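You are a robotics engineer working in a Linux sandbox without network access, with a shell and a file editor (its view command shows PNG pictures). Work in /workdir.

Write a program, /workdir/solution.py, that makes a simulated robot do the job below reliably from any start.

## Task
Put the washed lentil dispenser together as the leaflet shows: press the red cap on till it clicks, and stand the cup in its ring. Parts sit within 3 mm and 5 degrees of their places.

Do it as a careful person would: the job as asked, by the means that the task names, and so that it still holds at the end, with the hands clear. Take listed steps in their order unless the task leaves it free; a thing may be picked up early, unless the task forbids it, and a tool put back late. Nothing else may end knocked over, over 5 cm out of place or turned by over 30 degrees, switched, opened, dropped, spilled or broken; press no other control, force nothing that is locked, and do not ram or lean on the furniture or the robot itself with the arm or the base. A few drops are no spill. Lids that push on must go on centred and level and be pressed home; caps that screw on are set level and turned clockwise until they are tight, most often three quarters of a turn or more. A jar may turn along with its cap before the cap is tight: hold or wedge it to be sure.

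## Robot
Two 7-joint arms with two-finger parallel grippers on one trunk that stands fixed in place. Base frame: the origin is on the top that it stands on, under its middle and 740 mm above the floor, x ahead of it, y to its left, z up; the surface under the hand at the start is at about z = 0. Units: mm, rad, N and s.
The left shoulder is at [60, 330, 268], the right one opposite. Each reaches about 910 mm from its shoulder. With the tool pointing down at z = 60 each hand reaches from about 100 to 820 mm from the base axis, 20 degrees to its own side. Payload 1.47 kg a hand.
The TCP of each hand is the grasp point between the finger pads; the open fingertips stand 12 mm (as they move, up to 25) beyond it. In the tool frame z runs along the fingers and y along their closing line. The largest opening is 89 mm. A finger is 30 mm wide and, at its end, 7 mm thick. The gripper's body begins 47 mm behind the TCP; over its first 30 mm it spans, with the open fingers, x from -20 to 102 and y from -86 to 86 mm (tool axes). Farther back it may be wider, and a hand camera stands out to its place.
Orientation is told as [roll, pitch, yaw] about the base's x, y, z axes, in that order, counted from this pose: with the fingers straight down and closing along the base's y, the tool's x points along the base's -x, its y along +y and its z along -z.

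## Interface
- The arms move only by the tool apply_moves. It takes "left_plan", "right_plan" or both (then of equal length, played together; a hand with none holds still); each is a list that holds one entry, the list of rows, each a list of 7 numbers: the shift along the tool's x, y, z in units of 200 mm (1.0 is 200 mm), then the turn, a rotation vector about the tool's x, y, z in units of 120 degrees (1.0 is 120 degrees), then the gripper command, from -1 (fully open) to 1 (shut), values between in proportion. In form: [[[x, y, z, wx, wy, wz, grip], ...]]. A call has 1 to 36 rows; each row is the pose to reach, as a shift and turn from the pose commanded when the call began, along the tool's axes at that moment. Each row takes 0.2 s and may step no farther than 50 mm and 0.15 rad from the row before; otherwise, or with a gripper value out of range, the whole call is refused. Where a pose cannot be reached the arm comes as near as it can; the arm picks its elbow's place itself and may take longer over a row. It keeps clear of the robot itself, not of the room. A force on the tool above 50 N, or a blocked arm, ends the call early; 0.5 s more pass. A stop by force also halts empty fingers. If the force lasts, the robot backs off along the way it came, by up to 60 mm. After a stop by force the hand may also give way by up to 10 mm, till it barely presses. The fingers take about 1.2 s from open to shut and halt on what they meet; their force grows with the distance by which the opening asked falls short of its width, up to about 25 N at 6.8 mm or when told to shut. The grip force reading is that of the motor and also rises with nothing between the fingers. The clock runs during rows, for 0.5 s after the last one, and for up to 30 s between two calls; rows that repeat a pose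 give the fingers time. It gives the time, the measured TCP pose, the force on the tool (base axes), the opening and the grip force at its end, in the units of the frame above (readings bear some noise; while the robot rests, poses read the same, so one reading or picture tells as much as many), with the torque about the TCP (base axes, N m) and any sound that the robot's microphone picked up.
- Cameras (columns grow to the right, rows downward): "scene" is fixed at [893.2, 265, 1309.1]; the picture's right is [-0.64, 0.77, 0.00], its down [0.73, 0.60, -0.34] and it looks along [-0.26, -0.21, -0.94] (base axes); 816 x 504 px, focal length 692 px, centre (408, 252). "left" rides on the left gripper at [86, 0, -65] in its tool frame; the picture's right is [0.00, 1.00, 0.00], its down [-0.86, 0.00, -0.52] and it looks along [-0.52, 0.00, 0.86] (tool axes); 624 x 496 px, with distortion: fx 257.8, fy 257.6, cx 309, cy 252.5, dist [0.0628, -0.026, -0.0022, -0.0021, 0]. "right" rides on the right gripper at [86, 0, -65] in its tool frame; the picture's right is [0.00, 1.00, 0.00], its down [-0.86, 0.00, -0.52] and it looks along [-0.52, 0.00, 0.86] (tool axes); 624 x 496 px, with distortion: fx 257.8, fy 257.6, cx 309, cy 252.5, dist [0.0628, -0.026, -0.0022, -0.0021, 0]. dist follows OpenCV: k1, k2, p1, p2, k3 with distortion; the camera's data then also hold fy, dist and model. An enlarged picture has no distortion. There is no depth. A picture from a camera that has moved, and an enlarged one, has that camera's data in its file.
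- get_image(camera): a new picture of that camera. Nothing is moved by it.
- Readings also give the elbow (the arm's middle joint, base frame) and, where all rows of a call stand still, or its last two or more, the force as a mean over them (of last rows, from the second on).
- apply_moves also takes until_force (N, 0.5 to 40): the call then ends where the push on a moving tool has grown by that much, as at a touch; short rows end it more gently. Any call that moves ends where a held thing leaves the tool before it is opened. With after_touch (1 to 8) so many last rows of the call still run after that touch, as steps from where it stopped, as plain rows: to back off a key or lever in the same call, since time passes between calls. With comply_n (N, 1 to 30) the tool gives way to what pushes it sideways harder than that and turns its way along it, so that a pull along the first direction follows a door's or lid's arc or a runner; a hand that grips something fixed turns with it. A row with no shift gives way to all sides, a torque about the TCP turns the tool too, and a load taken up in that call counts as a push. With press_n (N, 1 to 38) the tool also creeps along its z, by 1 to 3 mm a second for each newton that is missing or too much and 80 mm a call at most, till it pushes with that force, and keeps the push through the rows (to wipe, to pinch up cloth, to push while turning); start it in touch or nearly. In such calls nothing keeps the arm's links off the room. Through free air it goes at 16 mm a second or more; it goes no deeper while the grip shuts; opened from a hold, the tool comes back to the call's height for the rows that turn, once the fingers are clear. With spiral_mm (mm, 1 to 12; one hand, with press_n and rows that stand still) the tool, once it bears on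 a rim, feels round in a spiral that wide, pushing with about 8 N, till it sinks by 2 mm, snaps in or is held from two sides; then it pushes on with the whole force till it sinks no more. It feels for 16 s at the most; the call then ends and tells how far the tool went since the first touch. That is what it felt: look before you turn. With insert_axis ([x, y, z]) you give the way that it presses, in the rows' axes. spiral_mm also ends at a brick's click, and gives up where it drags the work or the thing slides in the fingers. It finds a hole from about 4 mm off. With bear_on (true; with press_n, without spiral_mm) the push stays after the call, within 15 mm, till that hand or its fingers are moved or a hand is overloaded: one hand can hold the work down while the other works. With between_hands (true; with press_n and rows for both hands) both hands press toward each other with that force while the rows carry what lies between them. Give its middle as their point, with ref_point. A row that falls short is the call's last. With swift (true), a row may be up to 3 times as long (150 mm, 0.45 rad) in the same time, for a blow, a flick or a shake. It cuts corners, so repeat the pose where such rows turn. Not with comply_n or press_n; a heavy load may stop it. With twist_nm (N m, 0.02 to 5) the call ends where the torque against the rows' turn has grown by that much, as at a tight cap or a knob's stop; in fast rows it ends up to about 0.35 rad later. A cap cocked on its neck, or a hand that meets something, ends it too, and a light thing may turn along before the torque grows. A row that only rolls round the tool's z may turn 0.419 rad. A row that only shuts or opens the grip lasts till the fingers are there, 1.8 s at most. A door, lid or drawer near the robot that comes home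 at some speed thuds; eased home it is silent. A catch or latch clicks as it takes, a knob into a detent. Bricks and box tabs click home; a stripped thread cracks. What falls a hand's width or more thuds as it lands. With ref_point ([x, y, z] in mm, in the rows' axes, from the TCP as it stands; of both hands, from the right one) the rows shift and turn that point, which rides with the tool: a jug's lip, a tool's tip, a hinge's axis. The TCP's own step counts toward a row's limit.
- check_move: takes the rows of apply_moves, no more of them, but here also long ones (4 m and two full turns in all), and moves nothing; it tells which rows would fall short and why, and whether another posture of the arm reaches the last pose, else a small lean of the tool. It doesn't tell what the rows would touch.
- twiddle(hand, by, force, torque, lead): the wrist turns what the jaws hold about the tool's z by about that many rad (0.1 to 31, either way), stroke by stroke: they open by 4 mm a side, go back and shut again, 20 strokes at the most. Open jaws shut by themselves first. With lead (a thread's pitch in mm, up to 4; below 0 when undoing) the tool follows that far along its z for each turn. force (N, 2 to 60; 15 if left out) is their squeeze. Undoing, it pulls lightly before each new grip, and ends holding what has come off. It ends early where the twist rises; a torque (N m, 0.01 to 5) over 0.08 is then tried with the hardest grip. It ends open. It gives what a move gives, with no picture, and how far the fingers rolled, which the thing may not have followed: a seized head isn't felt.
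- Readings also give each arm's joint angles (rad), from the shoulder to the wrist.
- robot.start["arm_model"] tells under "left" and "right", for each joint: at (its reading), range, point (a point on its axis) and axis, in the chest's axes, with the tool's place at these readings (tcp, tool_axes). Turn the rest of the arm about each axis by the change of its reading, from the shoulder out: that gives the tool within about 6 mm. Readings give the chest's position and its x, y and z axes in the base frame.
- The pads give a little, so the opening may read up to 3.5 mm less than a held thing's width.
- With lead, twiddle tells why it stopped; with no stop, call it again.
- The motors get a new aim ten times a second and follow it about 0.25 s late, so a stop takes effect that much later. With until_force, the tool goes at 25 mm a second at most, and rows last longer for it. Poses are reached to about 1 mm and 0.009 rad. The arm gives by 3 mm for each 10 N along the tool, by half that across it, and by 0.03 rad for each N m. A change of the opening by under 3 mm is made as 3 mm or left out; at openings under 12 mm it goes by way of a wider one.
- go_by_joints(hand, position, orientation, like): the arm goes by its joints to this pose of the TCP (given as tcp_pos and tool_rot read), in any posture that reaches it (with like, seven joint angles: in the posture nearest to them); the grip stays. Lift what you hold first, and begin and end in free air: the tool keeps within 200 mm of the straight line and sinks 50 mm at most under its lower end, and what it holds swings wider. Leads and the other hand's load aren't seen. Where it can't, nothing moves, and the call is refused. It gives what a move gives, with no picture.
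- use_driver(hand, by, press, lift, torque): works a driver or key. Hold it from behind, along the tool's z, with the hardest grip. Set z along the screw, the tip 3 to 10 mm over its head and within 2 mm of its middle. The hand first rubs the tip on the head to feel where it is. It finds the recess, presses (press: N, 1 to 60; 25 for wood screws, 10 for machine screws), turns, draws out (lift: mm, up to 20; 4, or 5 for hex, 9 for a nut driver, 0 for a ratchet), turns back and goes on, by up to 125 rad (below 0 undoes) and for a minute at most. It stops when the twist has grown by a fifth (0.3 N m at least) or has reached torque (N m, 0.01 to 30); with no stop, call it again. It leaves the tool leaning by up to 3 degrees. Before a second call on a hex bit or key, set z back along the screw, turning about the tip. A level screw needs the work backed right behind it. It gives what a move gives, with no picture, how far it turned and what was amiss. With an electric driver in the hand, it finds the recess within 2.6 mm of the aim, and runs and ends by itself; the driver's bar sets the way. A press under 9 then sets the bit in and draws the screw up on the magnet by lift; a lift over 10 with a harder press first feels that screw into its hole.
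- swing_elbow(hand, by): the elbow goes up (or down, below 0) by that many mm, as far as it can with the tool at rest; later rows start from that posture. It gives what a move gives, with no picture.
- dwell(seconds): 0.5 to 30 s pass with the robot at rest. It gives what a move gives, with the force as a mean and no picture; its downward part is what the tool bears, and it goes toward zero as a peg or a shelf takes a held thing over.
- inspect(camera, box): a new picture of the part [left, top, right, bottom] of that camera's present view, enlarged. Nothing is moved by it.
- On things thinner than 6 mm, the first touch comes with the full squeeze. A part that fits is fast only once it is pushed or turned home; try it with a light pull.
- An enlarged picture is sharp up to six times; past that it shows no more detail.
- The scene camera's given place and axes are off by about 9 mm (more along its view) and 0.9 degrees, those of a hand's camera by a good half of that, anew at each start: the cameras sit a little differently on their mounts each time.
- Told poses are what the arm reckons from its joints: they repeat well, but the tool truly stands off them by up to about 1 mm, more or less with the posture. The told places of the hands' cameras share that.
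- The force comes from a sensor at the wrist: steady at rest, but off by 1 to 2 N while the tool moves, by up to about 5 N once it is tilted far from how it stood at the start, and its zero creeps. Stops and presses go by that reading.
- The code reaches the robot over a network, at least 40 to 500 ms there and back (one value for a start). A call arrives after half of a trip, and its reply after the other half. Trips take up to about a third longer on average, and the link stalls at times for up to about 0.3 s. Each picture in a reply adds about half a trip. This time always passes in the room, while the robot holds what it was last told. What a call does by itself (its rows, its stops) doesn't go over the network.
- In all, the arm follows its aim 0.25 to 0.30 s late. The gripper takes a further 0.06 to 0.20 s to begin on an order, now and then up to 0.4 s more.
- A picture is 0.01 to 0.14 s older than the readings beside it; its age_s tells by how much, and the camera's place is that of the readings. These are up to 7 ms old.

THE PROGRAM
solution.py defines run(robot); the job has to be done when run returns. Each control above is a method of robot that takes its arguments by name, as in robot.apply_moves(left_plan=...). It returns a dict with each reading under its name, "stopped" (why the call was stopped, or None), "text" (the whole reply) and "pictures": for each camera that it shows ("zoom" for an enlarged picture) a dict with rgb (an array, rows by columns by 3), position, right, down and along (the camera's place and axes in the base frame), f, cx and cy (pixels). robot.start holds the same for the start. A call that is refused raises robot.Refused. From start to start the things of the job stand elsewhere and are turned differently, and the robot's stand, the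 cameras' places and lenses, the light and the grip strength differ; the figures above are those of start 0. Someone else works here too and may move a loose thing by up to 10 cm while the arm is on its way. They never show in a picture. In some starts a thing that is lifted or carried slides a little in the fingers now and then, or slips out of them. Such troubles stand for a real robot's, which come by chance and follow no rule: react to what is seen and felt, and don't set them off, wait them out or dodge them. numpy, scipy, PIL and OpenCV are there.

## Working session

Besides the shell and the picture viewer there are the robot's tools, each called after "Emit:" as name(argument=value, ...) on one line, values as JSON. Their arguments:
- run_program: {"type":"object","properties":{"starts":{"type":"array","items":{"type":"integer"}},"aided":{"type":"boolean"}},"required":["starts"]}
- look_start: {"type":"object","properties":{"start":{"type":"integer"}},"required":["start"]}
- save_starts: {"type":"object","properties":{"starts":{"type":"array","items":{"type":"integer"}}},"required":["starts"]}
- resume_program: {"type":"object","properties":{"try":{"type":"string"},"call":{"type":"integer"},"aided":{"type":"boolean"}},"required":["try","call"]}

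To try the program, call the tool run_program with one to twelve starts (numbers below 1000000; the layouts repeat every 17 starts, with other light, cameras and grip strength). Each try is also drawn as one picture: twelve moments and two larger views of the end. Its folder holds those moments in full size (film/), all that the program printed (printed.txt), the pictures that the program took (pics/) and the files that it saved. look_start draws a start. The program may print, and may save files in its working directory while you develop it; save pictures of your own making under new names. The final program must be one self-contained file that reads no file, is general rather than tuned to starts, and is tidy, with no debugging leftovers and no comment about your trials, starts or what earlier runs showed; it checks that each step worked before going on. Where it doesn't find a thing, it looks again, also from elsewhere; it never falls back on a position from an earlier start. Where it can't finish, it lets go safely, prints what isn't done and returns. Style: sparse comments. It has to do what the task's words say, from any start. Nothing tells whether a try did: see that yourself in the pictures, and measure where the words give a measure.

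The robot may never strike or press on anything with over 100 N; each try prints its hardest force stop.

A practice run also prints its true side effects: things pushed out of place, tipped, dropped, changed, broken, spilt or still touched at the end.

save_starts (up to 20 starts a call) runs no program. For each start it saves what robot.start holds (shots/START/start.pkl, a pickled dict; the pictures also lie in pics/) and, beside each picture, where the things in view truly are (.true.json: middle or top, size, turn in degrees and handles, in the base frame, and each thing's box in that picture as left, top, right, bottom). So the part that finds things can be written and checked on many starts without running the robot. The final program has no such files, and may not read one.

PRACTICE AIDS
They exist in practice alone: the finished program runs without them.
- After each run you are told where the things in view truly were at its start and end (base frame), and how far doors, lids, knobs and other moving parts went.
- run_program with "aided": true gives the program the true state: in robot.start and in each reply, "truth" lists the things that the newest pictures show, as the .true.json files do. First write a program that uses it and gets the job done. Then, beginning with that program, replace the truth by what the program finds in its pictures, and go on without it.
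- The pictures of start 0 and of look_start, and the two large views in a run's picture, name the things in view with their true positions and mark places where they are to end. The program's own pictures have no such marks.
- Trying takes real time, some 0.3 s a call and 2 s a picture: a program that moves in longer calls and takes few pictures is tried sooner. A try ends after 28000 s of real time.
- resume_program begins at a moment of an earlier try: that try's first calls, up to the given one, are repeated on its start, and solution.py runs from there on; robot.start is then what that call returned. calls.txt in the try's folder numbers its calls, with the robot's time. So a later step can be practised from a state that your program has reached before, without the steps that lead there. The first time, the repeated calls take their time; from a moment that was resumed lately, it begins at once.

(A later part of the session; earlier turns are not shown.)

```bash
cd /workdir/dev; ls; wc -l *.py; cat g_eyes.py
```

```text
_e.py
a_geom.py
b_models.py
build.py
c_view.py
c_vision.py
cal.pkl
d_grips.py
d_kin.py
data.py
e_arm.py
ed.py
f_plan.py
fake.py
g_eyes.py
g_job.py
lg
log.txt
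matches.pkl
mont.py
old_g_job.txt
sees.pkl
t_cal.py
t_cal0.py
t_cup.py
t_dims.py
t_end.py
t_find.py
t_fit1.py
t_grid.py
t_grip.py
t_hop.py
t_kin.py
t_kin2.py
t_lat.py
t_leaf.py
t_mem.py
t_par.py
t_plan.py
t_plan2.py
t_plan3.py
t_plan4.py
t_route.py
t_sh.py
t_shape.py
t_spots.py
t_st2.py
t_st3.py
t_stat.py
t_tray.py
t_upset.py
t_v.py
t_vis.py
t_x.py
x_base.py
x_collect.py
x_exp.py
x_log.py
    73 _e.py
   119 a_geom.py
   325 b_models.py
     4 build.py
    48 c_view.py
   234 c_vision.py
    71 d_grips.py
   139 d_kin.py
    22 data.py
   284 e_arm.py
     5 ed.py
   122 f_plan.py
    25 fake.py
   233 g_eyes.py
   464 g_job.py
    14 mont.py
    20 t_cal.py
    29 t_cal0.py
    34 t_cup.py
    19 t_dims.py
    20 t_end.py
    34 t_find.py
    33 t_fit1.py
    19 t_grid.py
    12 t_grip.py
    20 t_hop.py
    28 t_kin.py
    12 t_kin2.py
    13 t_lat.py
    11 t_leaf.py
     7 t_mem.py
    72 t_par.py
    31 t_plan.py
    15 t_plan2.py
    20 t_plan3.py
    20 t_plan4.py
    23 t_route.py
    20 t_sh.py
   152 t_shape.py
    51 t_spots.py
    18 t_st2.py
    18 t_st3.py
    21 t_stat.py
    11 t_tray.py
    18 t_upset.py
    11 t_v.py
    22 t_vis.py
    16 t_x.py
    37 x_base.py
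    32 x_collect.py
    19 x_exp.py
    95 x_log.py
  3215 total


# ---------------------------------------------------------------- looking

LIKELY, POSSIBLE = 0.3, 0.22
NO_MATCH = Match(None, POSSIBLE, 0, None)
STEEP = 200
STAR = np.r_[np.eye(3), -np.eye(3)]


def around(name, T, margin=12.0):
    """Corners of a box round the thing."""
    shape = SHAPES[name]
    return apply(T, list(product(*zip(shape.low - margin, shape.high + margin))))


class Eyes:
    """Keeps the places of things up to date with the hands' cameras."""

    def __init__(self, world, arms):
        self.world, self.places, self.arms = world, world.places, arms

    def arm_for(self, point):
        arm = min(self.arms, key=lambda arm: norm(point - arm.chain.shoulder) + 1000 * bool(arm.held))
        arm.other.park()
        return arm

    def from_two_sides(self, arm, centre, distances, extent):
        views = []
        for side in (-17, 17):
            arm.visit([arm.aimed(downward(azimuth, pitch, side * arm.outward), centre, distance)
                       for azimuth in (0, arm.azimuth(centre)) for distance in distances for pitch in (31, 38, 15)])
            views.append(arm.look(centre + extent))
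        return views

    def overview(self, arm, centre):
        """Two wide pictures of the table round a point, and then six close ones."""
        views = self.from_two_sides(arm, centre, (520, 450), square(230, 350, 0))
        return views + [arm.look(centre + (x, y, 0) + square(110, 120, 0)) for x in (-105, 105) for y in (-225, 0, 225)]

    def from_all_round(self, arm, points):
        """Four pictures that hold these points."""
        arm.other.park()
        middle, views = (points.min(0) + points.max(0)) / 2, []
        for swing, pitch, side in ((0, 40, 0), (100, 0, 0), (0, 5, 22), (-100, 0, 0)):
            arm.visit([arm.aimed(downward(arm.azimuth(middle) + swing + extra, pitch + lean, side), middle, distance)
                       for lean in (0, 15) for distance in (330, 380, 430) for extra in (0, 15, -15, -0.3 * swing)])
            views.append(arm.look(points))
        return views

    def best_match(self, name, spot, views, upset=False):
        """The best match round a spot, unless it would stick in something else."""
        match = best_match(name, spot, views, self.world.covers(pose(spot)), upset)
        skip = set(SHAPES) - {"leaflet", "stand"}
        return NO_MATCH if name in SEATS and self.world.room(load_balls(name, match.T), skip) < -10 else match

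    def close_match(self, name, spot):
        """The best match round a spot in two new pictures from close by."""
        extent = (SHAPES[name].radius + KINDS[name].span) * STAR
        try:
            views = self.from_two_sides(self.arm_for(spot), spot, (290, 350, 410), extent)
        except NoWay:
            return NO_MATCH
        return best(self.best_match(name, spot, views, upset) for upset in {False, bool(KINDS[name].upset)})

    def pick_out(self, name, overviews):
        """The best match among the spots of the thing's colour; doubtful ones get a closer look."""
        sure, tried = KINDS[name].sure, []
        spots = [ranked for views in overviews for ranked in enumerate(colour_spots(name, views[:2], self.places))]
        for rank, spot in sorted(spots, key=lambda ranked: ranked[0]):
            views = [view for views in overviews for view in views if view.shows(spot[None])[0]][-4:]
            match = self.best_match(name, spot, views)
            if match.quality > sure:
                return match
            tried.append((match.quality - 0.1 * rank, match, spot))
        found = best([NO_MATCH] + [match for _, match, _ in tried])
        for _, _, spot in sorted(tried, key=lambda one: -one[0])[:3 * (name in SEATS)]:
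            if found.quality < sure:
                found = best([found, self.close_match(name, spot)])
        return found

    def search(self, name):
        """Finds a thing anew: at its last place, round that place, then all over the table."""
        last = apply(self.places.get(name, at(480)), SHAPES[name].centre)
        found = self.close_match(name, last) if name in SEATS else NO_MATCH
        for x, y in (np.clip(last[:2], (420, -400), (560, 400)), (530, 290), (530, -290), (400, 0)):
            if found.quality < KINDS[name].sure - 0.05:
                centre = np.array([x, y, 20.0])
                found = best([found, self.pick_out(name, [self.overview(self.arm_for(centre), centre)])])
        if found.T is None:
            raise Missing(name, "is nowhere to be seen")
        self.world.put(name, found.T)

    def survey(self):
        centres = [np.array([530, 290 * arm.outward, 20.0]) for arm in self.arms]
        overviews = [self.overview(self.arm_for(centre), centre) for centre in centres]
        self.note("stand", best(self.pick_out("stand", [views]) for views in overviews))
        if "stand" not in self.places:
            self.search("stand")
        for arm, views in list(zip(self.arms, overviews))[::-1]:
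            self.calibrate(arm)
            for view in views:
                view.T = view.told @ arm.correction
        for name, centre, pitches in (("leaflet", (190, 0, 130), (-15, 0)), ("basket", (305, -590, 80), (10, 20))):
            arm.visit([arm.aimed(downward(azimuth, pitch), centre, distance)
                       for distance in (500, 450) for pitch in pitches for azimuth in (0, -30, 30, 60, -60)])
            self.note(name, best_match(name, np.array(centre), [arm.look(centre + 270 * STAR)], {}))
        for name in ("sieve", "wheel", "cup", "cap", "tray", "axle", "lid", "housing", "hopper"):
            self.note(name, self.pick_out(name, overviews))
        for arm, views in zip(self.arms, overviews):
            self.note(f"{arm.side} board", self.pick_out(f"{arm.side} board", [views[:2]]))
        for name in {"wheel", "axle", "cap"} & set(self.places):
            T = self.places[name]
            self.places[name + " rest"] = pose(T[:3, 3]) @ turn(Z, heading(T[:3, 0]))

    def note(self, name, match):
        if match.quality > POSSIBLE:
            self.places[name] = match.T

    def calibrate(self, arm):
        """Measures how the hand's camera sits on its mount, from four views of the stand."""
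        stand = self.places["stand"]
        views = self.from_all_round(arm, around("stand", stand, 20))
        for mm, degrees in ((11, 2), (3, 1), (1.5, 0.5)):
            matches = [fit("stand", stand, [view], {}, mm, degrees) for view in views]
            correction, stand = mount_correction(views, matches)
            for view in views:
                view.T = view.told @ correction
        log("calib", *["%.2f %.1f %.1f |" % (m.quality, *apart(m.T, stand)) for m in matches])
        if not all(match.quality > LIKELY and near(match.T, stand, 3, 1) for match in matches):
            raise Setback("the views of the stand disagree")
        arm.correction, self.places["stand"] = correction, stand

    def review(self):
        """Looks the dispenser over, and gives the fitted parts that have left their places."""
        names, gone = ["stand", *self.world.fitted], []
        points = np.concatenate([around(name, self.places[name]) for name in names])
        views = self.from_all_round(self.arm_for(points.mean(0)), points)
        for name in names:
            guess = self.places[name]
            covers = {other: T for other, T in self.world.covers(guess).items() if other not in gone}
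            match = fit(name, guess, views, covers, 2, 2)
            log("review", name, "q %.2f seen %.2f" % (match.quality, match.seen), _d(guess, match.T), _d(LEVEL, inv(self.places["stand"]) @ match.T))
            if name == "stand":
                self.world.put(name, match.T)
            elif match.seen > 0.4 and match.quality < 0.18 and not (name == "wheel" and "axle" in names):
                gone.append(name)
        return gone

    def match(self, arm, name, guess, views, *slack):
        covers = self.world.covers(guess) | ({arm.held: arm.T @ arm.hold} if arm.held else {})
        return fit(name, guess, views, covers, *slack)

    def see(self, arm, name, guess, mm, degrees, views=None):
        """The pose of a thing that should be near the guess."""
        match = self.match(arm, name, guess, views or [arm.look(around(name, guess))], mm, degrees)
        if match.quality < 0.7 * KINDS[name].sure:
            raise Missing(name)
        return match.T

    def see_held(self, arm, view=None):
        """Measures how the part sits between the fingers; if it matches worse than before, it may have slid."""
        if arm.gap < 1:
            raise Setback(f"the {arm.held} has slipped out")
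        if arm.pinch.blind:
            return
        name, guess, axes = arm.held, arm.T @ arm.settled_hold, arm.T[:3, :3]
        mm, degrees = np.array([[5, 2.5, 5], [3, 8, 3]])
        wide = None if view else arm.look(around(name, guess, 20))
        share, slid = 0.3 if view else 0.5, None
        match = self.match(arm, name, guess, [view or wide], share * mm, share * degrees, axes)
        if match.quality < 0.8 * arm.clarity:
            wide = wide or arm.look(around(name, guess, 20))
            slides = [arm.T @ at(x, 0, z) @ turn(Y, swing) @ arm.settled_hold
                      for x, z in ((0, 0), (0, 10), (-10, 4), (10, 4)) for swing in (0, -20, 20)]
            slid = max((self.match(arm, name, T, [wide], mm, degrees, axes) for T in slides),
                       key=lambda one: one.quality * min(one.seen, 0.2))
            if slid.quality > 1.2 * match.quality and slid.seen > 0.12:
                match = slid
        if match.quality < POSSIBLE:
            raise Fumbled(f"the {name} cannot be made out in the hand")
        arm.hold, arm.clarity = inv(arm.T) @ match.T, match.quality
        if match is slid or not view:
            arm.settled_hold = arm.hold
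        if match is slid and not near(match.T, guess, 4, 4):
            raise Setback(f"the {name} has slid in the fingers")

    def see_stand(self, arm, views=None):
        """Notes the stand's place; a view of little of it, or from low down, only tells whether it has stayed."""
        guess = self.places["stand"]
        views = views or [arm.look(around("stand", guess))]
        match = self.match(arm, "stand", guess, views, (5, 5, 0.7), (0.1, 0.1, 3))
        if match.seen > 0.05 and (match.quality < POSSIBLE or not near(match.T, guess, 10, 4)):
            raise Missing("stand")
        if match.seen > 0.15 and views[0].eye[2] > STEEP:
            self.world.put("stand", match.T)

    def see_mate(self, arm, name, views):
        """The part's seat, going by the thing it goes on as far as that is in plain view."""
        mate = SEATS[name].mate
        tilt, least = (0.1, 0.15) if mate == "stand" else (0.3, 0.07)
        match = self.match(arm, mate, self.places[mate], views, (1.5, 1.5, 0.4), (tilt, tilt, 1.5))
        if match.seen > 0.18 and match.quality < POSSIBLE:
            raise Missing(mate)
        plain = match.seen > least and match.quality > POSSIBLE and (mate != "stand" or views[0].eye[2] > STEEP)
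        return (match.T if plain else self.places[mate]) @ SEATS[name].T

    def see_seat(self, arm):
        """Measures the held part and what it goes on in one picture, and gives the seat."""
        mate = SEATS[arm.held].mate
        view = arm.look(np.r_[around(arm.held, arm.T @ arm.hold, 6), around(mate, self.places[mate], 6)])
        self.see_held(arm, view)
        return self.see_mate(arm, arm.held, [view])

    def face(self, arm, T, bearings, pitches, distances):
        """Aims the camera at a part from one of these bearings in its own frame."""
        arm.visit([arm.aimed(downward(heading(T[:3, 0]) + bearing, pitch), T[:3, 3], distance)
                   for bearing, pitch, distance in product(bearings, pitches, distances)])

    def look_over(self, arm, name):
        """Pictures of a part that has been let go, with what it sits on."""
        T, mate, views = self.places[name], SEATS[name].mate, []
        stand = around("stand", self.places["stand"])
        if name in ("tray", "cup"):
            for side in (-1, 1):
                self.face(arm, T, side * np.array([45, 70, 25, 95, 0, 120]) - 90, (-22, -10), (300, 360))
                views.append(arm.look(stand))
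        elif name == "lid":
            views = self.from_all_round(arm, np.r_[stand, around(name, T)])
        elif name == "axle":
            self.face(arm, T, (90, -90, 120, -60, 60, -120, 0, 180), (20, 35), (210,))
        self.see_stand(arm, views)
        return views or [arm.look(np.r_[around(name, T), around(mate, self.places[mate], 4)])]
```

```bash
cd /workdir/dev; cat g_job.py
```

```text
# ---------------------------------------------------------------- the job

KNOB_FACE, CAP_FACE = at(22), turn(Z, 180) @ at(18)
Plan = namedtuple("Plan", "cost take down")
TRIALS = [(0, 0, 0), (0, 0, 3.5), (0, 0, -3.5), (1.2, 0, 0), (-1.2, 0, 0), (0, 1.2, 0), (0, -1.2, 0)]


def aligned(name, T, reference):
    """The same pose of the part, counted so that it is turned least from the reference."""
    return min((T @ S for S in SEATS[name].turns), key=lambda one: apart(one, reference)[1])


def roll_of(name, T, seat):
    return np.degrees(rotvec((inv(seat) @ aligned(name, T, seat))[:3, :3])[0])


class Job:
    def __init__(self, robot):
        self.link, self.world = Link(robot), World()
        self.places, self.fitted = self.world.places, self.world.fitted
        self.arms = [Arm(self.link, self.world, side) for side in ("right", "left")]
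        self.arms[0].other, self.arms[1].other = self.arms[::-1]
        self.eyes = Eyes(self.world, self.arms)
        self.grips = all_grips()
        self.surveyed, self.lost, self.fumbled = False, set(), False
        self.goes, self.fumbles, self.checks = Counter(), Counter(), Counter()

    def seat(self, name):
        return self.places[SEATS[name].mate] @ SEATS[name].T

    def takes(self, name):
        return [way._replace(cost=way.cost + self.fumbles[arm, name])
                for arm in self.arms for way in ways_to_take(arm, name, [self.places[name]], self.grips[name])]

    def fits(self, name, grips=None, arms=None):
        """Ways to fit the part; the fingers keep well clear of the stand's shelf unless that has led nowhere."""
        ways, margin = [], 2.4 * (name in ("tray", "cup") and self.goes[len(self.fitted)] < 6)
        for arm in arms or self.arms:
            own = ways_to_fit(arm, name, self.seat(name), grips or self.grips[name], margin)
            if own and name == "cap":
                backings = ways_to_push(arm.other, self.places["axle"] @ KNOB_FACE)
                own = [way._replace(cost=with_backing(way, backings)[0]) for way in own]
            ways += [way._replace(cost=way.cost + 2 * self.fumbles[arm, name]) for way in own if way.cost < np.inf]
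        return ways

    def via_table(self, name, takes, fits):
        """Ways to take the part and set it down where a grip that fits can take it, each with its cost in all."""
        def at_spots(spots, ways):
            return [way for arm in self.arms for way in ways_to_take(arm, name, spots, used(ways, arm, 9))]

        plans = []
        for _ in range(8 if takes and fits else 0):
            spots = free_places(self.world, name, 8)
            retakes = followed(at_spots(spots, fits), fits)
            for spot in spots:
                retake = cheapest(way for way in retakes if any(np.allclose(spot @ S, way.part) for S in SEATS[name].turns))
                downs = at_spots([spot], takes) if retake else []
                take = cheapest(followed(takes, downs))
                if take:
                    down = cheapest(way for way in downs if way.arm is take.arm and way.grip is take.grip)
                    plans.append(Plan(take.cost + retake.cost, take, down))
            if len(plans) > 3:
                break
        return plans

    def plan(self, name):
        """A way to take the part, and a way to set it down for another grip if it can't go straight to its seat."""
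        takes, fits = self.takes(name), self.fits(name)
        if not takes or not fits:
            return None
        plans = [Plan(way.cost, way, None) for way in followed(takes, fits)]
        at_best = cheapest(takes).cost + min(way.cost + way.grip.cost for way in fits) + 2.5
        if not plans or cheapest(plans).cost > at_best:
            plans += self.via_table(name, takes, fits)
        return cheapest(plans) or Plan(np.inf, cheapest(takes), None)

    def make_room(self, name):
        """Picks up the loose part that keeps this one from being taken or fitted."""
        def distance(other):
            return min(norm((self.places[other] - self.places[hemmed])[:2, 3]) for hemmed in (name, "stand"))

        for other in sorted(set(self.undone()[1:]) & set(self.places), key=distance)[:3]:
            way, place = cheapest(self.takes(other)), self.places.pop(other)
            helps = way and self.takes(name) and self.fits(name)
            self.places[other] = place
            if helps:
                return self.take(other, way)
        raise Missing(name, "lies so that no grip takes it to its seat")

    def grasp(self, name, arm, grip, part, posture):
        arm.grip(grip.opening)
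        arm.travel(posture)
        expected = part
        for back in (85, 35, 0):
            part = self.places[name] = self.eyes.see(arm, name, part, 4, 4)
            if not near(part, expected, 10, 15):
                raise Setback(f"the {name} has moved")
            if back:
                arm.glide(part @ grip.T @ at(z=-back))
        arm.settle(part @ grip.T @ at(z=-35))
        arm.way_out = [arm.T]
        arm.move(part @ grip.T, 3, until_force=6)
        if not near(arm.T, part @ grip.T, 3, 2):
            self.fumbles[arm, name] += 1
            raise Setback(f"the fingers met something on their way to the {name}")
        part = self.places[name] = self.eyes.see(arm, name, part, 2, 2)
        arm.grip(0)
        if arm.gap < 1 or abs(arm.gap - grip.width) > 5:
            arm.grip(grip.opening)
            raise Missing(name)
        arm.held, arm.hold, arm.pinch = name, inv(arm.T) @ self.places.pop(name), grip
        arm.way_out, arm.settled_hold, arm.clarity = [], arm.hold, 1.0

    def take(self, name, way):
        arm = way.arm
        arm.other.park()
        self.grasp(name, arm, way.grip, way.part, way.postures[0])
        arm.glide(at(z=20) @ arm.T, 4)
        arm.glide(at(z=120) @ arm.T, 20)
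        self.eyes.see_held(arm)

    def let_go(self, arm):
        arm.relax()
        self.places[arm.held] = arm.T @ arm.hold
        arm.held, arm.way_out = None, []
        arm.grip(arm.pinch.opening)
        arm.glide(arm.T @ at(z=-25), 5)
        arm.glide(arm.T @ at(z=-60), 20)

    def set_down(self, way):
        arm, name = way.arm, way.arm.held
        arm.other.park()
        arm.travel(way.postures[-1])
        if not self.fumbled:
            self.eyes.see_held(arm)
        goal = way.part @ inv(arm.hold)
        arm.glide(at(z=70 if self.fumbled else 30) @ goal)
        arm.rest = arm.force
        arm.move(at(z=-2) @ goal, 3, until_force=4)
        if self.fumbled or not near(arm.T, goal, 4, 2):
            self.lost.add(name)
        self.fumbled = False
        self.let_go(arm)
        arm.rise()

    def put_away(self, arm):
        """Sets the held part down wherever there is room: upright if it can, or else as it is held."""
        for attitude in [None] * 6 + [arm.T @ arm.hold] * 6:
            way = cheapest(ways_to_take(arm, arm.held, free_places(self.world, arm.held, 12, attitude), [arm.grip_now]))
            if way:
                self.fumbled |= attitude is not None
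                return self.set_down(way)
        raise Setback(f"there is no room to set the {arm.held} down")

    def line_up(self, arm, place):
        """Brings the held part to this place, counted from its seat, by sight, and gives the seat."""
        for _ in range(3):
            seat = self.eyes.see_seat(arm)
            there = near(arm.T @ arm.hold, seat @ place, 1, 0.7)
            arm.settle(seat @ place @ inv(arm.hold))
            if there:
                break
        return seat

    def push_home(self, arm, seat, axis, step=1.5, **options):
        """Pushes the held part along the axis as far as its seat; tells how far short it stays."""
        def short():
            return (seat - arm.T @ arm.hold)[:3, 3] @ axis

        for _ in range(2):
            if short() > 1.5 and (arm.rest - arm.force) @ axis < 3:
                arm.move(pose((short() + 1) * axis) @ arm.T, step, **{"until_force": 5, **options})
        return short()

    def lower(self, arm, seat):
        """A part that is hard to see in the hand is also let go a little short, to be looked at and put right."""
        return self.push_home(arm, seat, -Z, 2.5, until_force=4) < (7 if arm.pinch.blind or arm.held == "cup" else 2.5)

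    def slide_tray(self, arm, seat):
        """Weaves the tray down between the rails and slides it to its stop."""
        arm.hold = arm.hold @ inv(TIPPED)
        drop, shares = (arm.T @ arm.hold - seat)[2, 3] - 3, np.arange(1, 37) / 36
        arm.nudge(np.outer(1.6 * np.sin(8 * np.pi * shares), seat[:3, 0]) - np.outer(drop * shares, Z), until_force=10)
        if self.push_home(arm, seat @ at(y=-9), seat[:3, 1], 4, until_force=8, comply_n=3) > 10:
            raise Fumbled("the tray does not go in")
        self.push_home(arm, seat @ at(y=3), seat[:3, 1], 2, until_force=5)
        arm.relax()
        arm.move(at(z=-2.5) @ arm.T, 1.5, until_force=4)
        return True

    def thread_axle(self, arm, seat):
        """The collar enters only when centred and barely pressed, so the last stretch is made weaving."""
        axis = -seat[:3, 0]
        if self.push_home(arm, seat @ at(6), axis, 2, until_force=4) > 2:
            return False
        phases = np.arange(1, 13) * np.pi / 6
        weave = np.c_[-phases / 6, np.sin(phases), 1.5 * np.sin(2 * phases)] @ seat[:3, :3].T
        for _ in range(12):
            if (arm.T @ arm.hold - seat)[:3, 3] @ axis > 1.8 or (arm.rest - arm.force) @ axis > 4:
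                break
            arm.nudge(weave)
        arm.relax()
        self.square_wheel(arm, seat)
        return True

    def square_wheel(self, arm, seat):
        """The wheel has play on the axle; rocking the knob leaves both of them straight."""
        roll = roll_of("axle", arm.T @ arm.hold, seat)
        rolls = np.r_[np.linspace(0, 5 - roll, 5), np.linspace(5, -5, 6) - roll, np.linspace(-5, 0, 3) - roll]
        axle = arm.T @ arm.hold
        arm.play([axle @ turn(X, degrees) @ inv(arm.hold) for degrees in rolls])

    def set_finger(self, way, name, face):
        """Sets the hand's shut fingers on an end face of the axle or cap."""
        arm = way.arm
        arm.grip(0)
        arm.travel(way.postures[0])
        self.places[name] = self.eyes.see(arm, name, self.places[name], 2, 0.5)
        arm.glide(finger_on(self.places[name] @ face @ at(18), way.part))
        arm.way_out, arm.rest = [arm.T], arm.force
        arm.settle(finger_on(self.places[name] @ face @ at(4), way.part))
        arm.glide(finger_on(self.places[name] @ face @ at(1), way.part), 1)

    def back_knob(self, way):
        """Sets the other hand on the knob, clear of this way, so that the axle can't slide out."""
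        backing = with_backing(way, ways_to_push(way.arm.other, self.places["axle"] @ KNOB_FACE))[1]
        if not backing:
            raise Setback("no hand can back the knob")
        way.arm.park()
        self.set_finger(backing, "axle", KNOB_FACE)
        return backing

    def squeeze(self, arm, axis, force):
        """Both hands work toward that force between them and keep their lines; tells whether it clicked."""
        hands = {arm: axis, arm.other: -axis}
        lines = {hand: hand.T for hand in hands}
        for _ in range(30):
            push, backing = ((hand.rest - hand.force) @ inward for hand, inward in hands.items())
            missing = force - (push + backing) / 2
            if abs(missing) < 1.2 or (force and (abs(push - backing) > 7 or (arm.T - lines[arm])[:3, 3] @ axis > 14)):
                break
            step = np.clip(0.45 * missing, -2.5, 1.3)
            forced_back = (arm.other.T - lines[arm.other])[:3, 3] @ axis
            shift = np.clip(0.25 * (backing - push) - 0.7 * max(0, forced_back - 1.5), -1.3, 1.3)
            advances = {arm: step + shift, arm.other: step * (push > 1.5) - shift}
            plans = {}
            for hand, inward in hands.items():
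                depth = (hand.T - lines[hand])[:3, 3] @ inward + advances[hand]
                plans[f"{hand.side}_plan"] = hand.rows([pose(depth * inward) @ lines[hand]] * 3)
            reply = self.link.call("apply_moves", **plans)
            log("sq", *[(hand.T - lines[hand])[:3, 3] @ np.array([axis, np.cross(Z, axis), Z]).T for hand in hands], *["%.1f" % ((hand.rest - hand.force) @ inward) for hand, inward in hands.items()])
            if reply["stopped"] or (force and self.link.clicked):
                break

    def start_cap(self, arm, seat):
        """Slips the cap over the pin and pushes as hard as the grip allows."""
        axis, self.link.clicked = seat[:3, 0], False
        for depth in (-9, -6):
            arm.move(pose(((seat @ at(depth) - arm.T @ arm.hold)[:3, 3] @ axis) * axis) @ arm.T, 1.5)
            log("poke", depth, (inv(seat) @ arm.T @ arm.hold)[:3, 3], (arm.rest - arm.force) @ axis)
            if (arm.rest - arm.force) @ axis > 1.5:
                return False
        self.squeeze(arm, axis, 6)
        entered = (inv(seat) @ arm.T @ arm.hold)[0, 3] > -6
        for force in (16, 0)[not entered or self.link.clicked:]:
            self.squeeze(arm, axis, force)
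        return entered

    def click_cap(self, arm, backing):
        """The cap would slide in a grip, so it is pressed on its end face."""
        push = with_backing(backing, ways_to_push(arm, self.places["cap"] @ CAP_FACE))[1]
        if not push:
            raise Setback("no hand can press the cap")
        arm.rise()
        self.set_finger(push, "cap", CAP_FACE)
        for force in (35, 0):
            self.squeeze(arm, self.seat("cap")[:3, 0], force)
        self.withdraw()
        if not self.link.clicked:
            raise Setback("the cap did not click")

    def insert(self, way):
        """From the line-up place into the seat, with new tries a little to each side; then lets go and looks."""
        arm, name = way.arm, way.arm.held
        enter = {"tray": self.slide_tray, "axle": self.thread_axle, "cap": self.start_cap}.get(name, self.lower)
        for a, b, roll in TRIALS:
            change = at(0, b, a + 0.5) if name in ("axle", "cap") else at(a, b, 0)
            if name == "axle":
                change = change @ turn(X, roll + roll_of("wheel", self.places["wheel"], self.seat("wheel")))
            seat = self.line_up(arm, pose(way.offsets[-1]) @ change @ way.part)
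            arm.way_out.append(arm.T)
            arm.rest = arm.force
            if enter(arm, seat):
                break
            log("blocked", name, (inv(seat) @ arm.T @ arm.hold)[:3, 3])
            arm.glide(arm.way_out.pop(), 5)
        else:
            raise Fumbled(f"the {name} does not go in")
        log("entered", name, (inv(seat) @ arm.T @ arm.hold)[:3, 3])
        self.let_go(arm)

    def centre(self, name, goal):
        """Shifts a part within its play by just as much as it was seen to be off; gives the arm that did it."""
        way, part = cheapest(self.fits(name)), self.places[name]
        if not way:
            raise Setback(f"no grip fits the {name} where it is")
        arm, S = way.arm, way.part
        arm.other.park()
        self.grasp(name, arm, way.grip, aligned(name, part, self.seat(name) @ S), way.postures[-1])
        arm.hold = inv(arm.T) @ part
        arm.glide(at(z=3) @ arm.T, 1.5)
        arm.settle(at(z=3) @ goal @ inv(arm.hold))
        arm.rest = arm.force
        self.lower(arm, goal)
        self.let_go(arm)
        return arm

    def confirm(self, arm, name):
        """Looks whether the part sits in its place, and counts it as fitted if so."""
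        arm.rise()
        views = self.eyes.look_over(arm, name)
        seat = self.eyes.see_mate(arm, name, views)
        self.places[SEATS[name].mate] = seat @ inv(SEATS[name].T)
        T = self.places[name] = aligned(name, self.eyes.see(arm, name, self.places[name], (3, 3, 1.2), 3, views), seat)
        log("confirm", name, _d(LEVEL, inv(seat) @ T), 'axis', _v(apply(inv(self.seat("housing")), T[:3, 3])[:2]))
        shift, off_axis = (inv(seat) @ T)[:3, 3], (T - self.seat("housing"))[:2, 3]
        turned = angle(T[:3, 0], seat[:3, 0]) if name in ("wheel", "axle", "cap") else apart(T, seat)[1]
        self.checks[name] += 1
        if name in ("lid", "cup") and self.checks[name] < 4 and near(T, seat, 5, 7) and norm(off_axis) > 1.8:
            return self.confirm(self.centre(name, pose((*(T[:2, 3] - off_axis), seat[2, 3]), seat[:3, :3])), name)
        if norm(shift) > 2.8 or turned > 4 or (name == "axle" and shift[0] > 1.8):
            raise Setback(f"the {name} is not home")
        self.fitted.append(name)

    def install(self, way):
        arm, name = way.arm, way.arm.held
        backing = self.back_knob(way) if name == "cap" else arm.other.park()
        arm.travel(way.postures[0])
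        self.eyes.see_held(arm)
        self.eyes.see_stand(arm)
        for offset in way.offsets:
            arm.way_out.append(arm.T)
            gently = {} if offset is way.offsets[0] else {"until_force": 8}
            arm.glide(self.seat(name) @ pose(offset) @ way.part @ inv(arm.hold), 12, **gently)
            if offset is way.offsets[-2]:
                self.eyes.see_seat(arm)
        self.insert(way)
        if name == "cap" and not self.link.clicked:
            self.click_cap(arm, backing)
        self.confirm(arm, name)

    def reseat(self, name):
        """Takes a part that sits badly where it is, and puts it in anew."""
        way = cheapest(self.fits(name))
        if not way:
            raise Setback(f"no grip fits the {name} where it is")
        way.arm.other.park()
        if name == "cap":
            self.click_cap(way.arm, self.back_knob(way))
        else:
            part = aligned(name, self.places[name], self.seat(name) @ way.part)
            self.grasp(name, way.arm, way.grip, part, way.postures[-1])
            way.arm.glide(pose(self.seat(name)[:3, :3] @ way.offsets[-1]) @ way.arm.T, 4)
            self.insert(way)
        self.confirm(way.arm, name)

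    def advance(self, name):
        """One go at the part, from wherever it is now."""
        holder = next((arm for arm in self.arms if arm.held), None)
        if holder and (self.fumbled or holder.held != name):
            return self.put_away(holder)
        if not holder:
            if name not in self.places:
                raise Missing(name, "has not been seen")
            if near(aligned(name, self.places[name], self.seat(name)), self.seat(name), 25, 15):
                return self.reseat(name)
            plan = self.plan(name)
            if not plan:
                return self.make_room(name)
            self.take(name, plan.take)
            if plan.down:
                return self.set_down(plan.down)
            holder = plan.take.arm
        way = cheapest(self.fits(name, [holder.grip_now], [holder]))
        return self.install(way) if way else self.put_away(holder)

    def withdraw(self):
        """Takes both hands out into the open; a part that has left the fingers is to be looked for below them."""
        for arm in self.arms:
            if arm.held and self.link.call("dwell", seconds=1.5) and arm.gap < 1:
                place = arm.T @ arm.hold
                self.places[arm.held] = at(z=KINDS[arm.held].height - apply(place, SHAPES[arm.held].centre)[2]) @ place
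                self.lost.add(arm.held)
                self.fumbled, arm.held = False, None
            while arm.way_out:
                arm.move(arm.way_out.pop(), 6, until_force=12)
            arm.rise()

    def review(self):
        for name in self.eyes.review():
            self.fitted.remove(name)
            self.lost.add(name)

    def find_lost(self):
        if self.lost & {"stand", *self.fitted}:
            self.eyes.search("stand")
            self.lost -= {"stand", *self.fitted}
            self.review()
        for name in sorted(self.lost):
            self.eyes.search(name)
            self.lost.remove(name)

    def undone(self):
        return [name for name in SEATS if name not in self.fitted]

    def take_note(self, setback):
        if isinstance(setback, Missing):
            self.lost.add(setback.name)
        for arm in self.arms:
            if arm.held and isinstance(setback, Fumbled):
                self.fumbled = True
                self.fumbles[arm, arm.held] += 1
                self.lost.add("stand")

    def work(self):
        """Goes from step to step until all is done, or until one step has been begun too often."""
        while self.goes[len(self.fitted)] < 14:
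            self.goes[len(self.fitted)] += 1
            try:
                self.withdraw()
                if not self.surveyed:
                    self.eyes.survey()
                    self.surveyed = True
                self.find_lost()
                if self.undone():
                    self.advance(self.undone()[0])
                else:
                    self.review()
                    if not self.undone():
                        return
            except Setback as setback:
                print(f"Setback: {setback}.")
                self.take_note(setback)

    def stand_down(self):
        """Sets down what is still held and takes the hands clear."""
        for arm in self.arms * 2:
            try:
                self.withdraw()
                if arm.held:
                    self.fumbled = True
                    self.put_away(arm)
                arm.park()
            except Setback as setback:
                print(f"Setback: {setback}.")


def run(robot):
    job = Job(robot)
    job.work()
    job.stand_down()
    print(f"Not fitted: {', '.join(job.undone())}." if job.undone() else "The dispenser is put together.")
```

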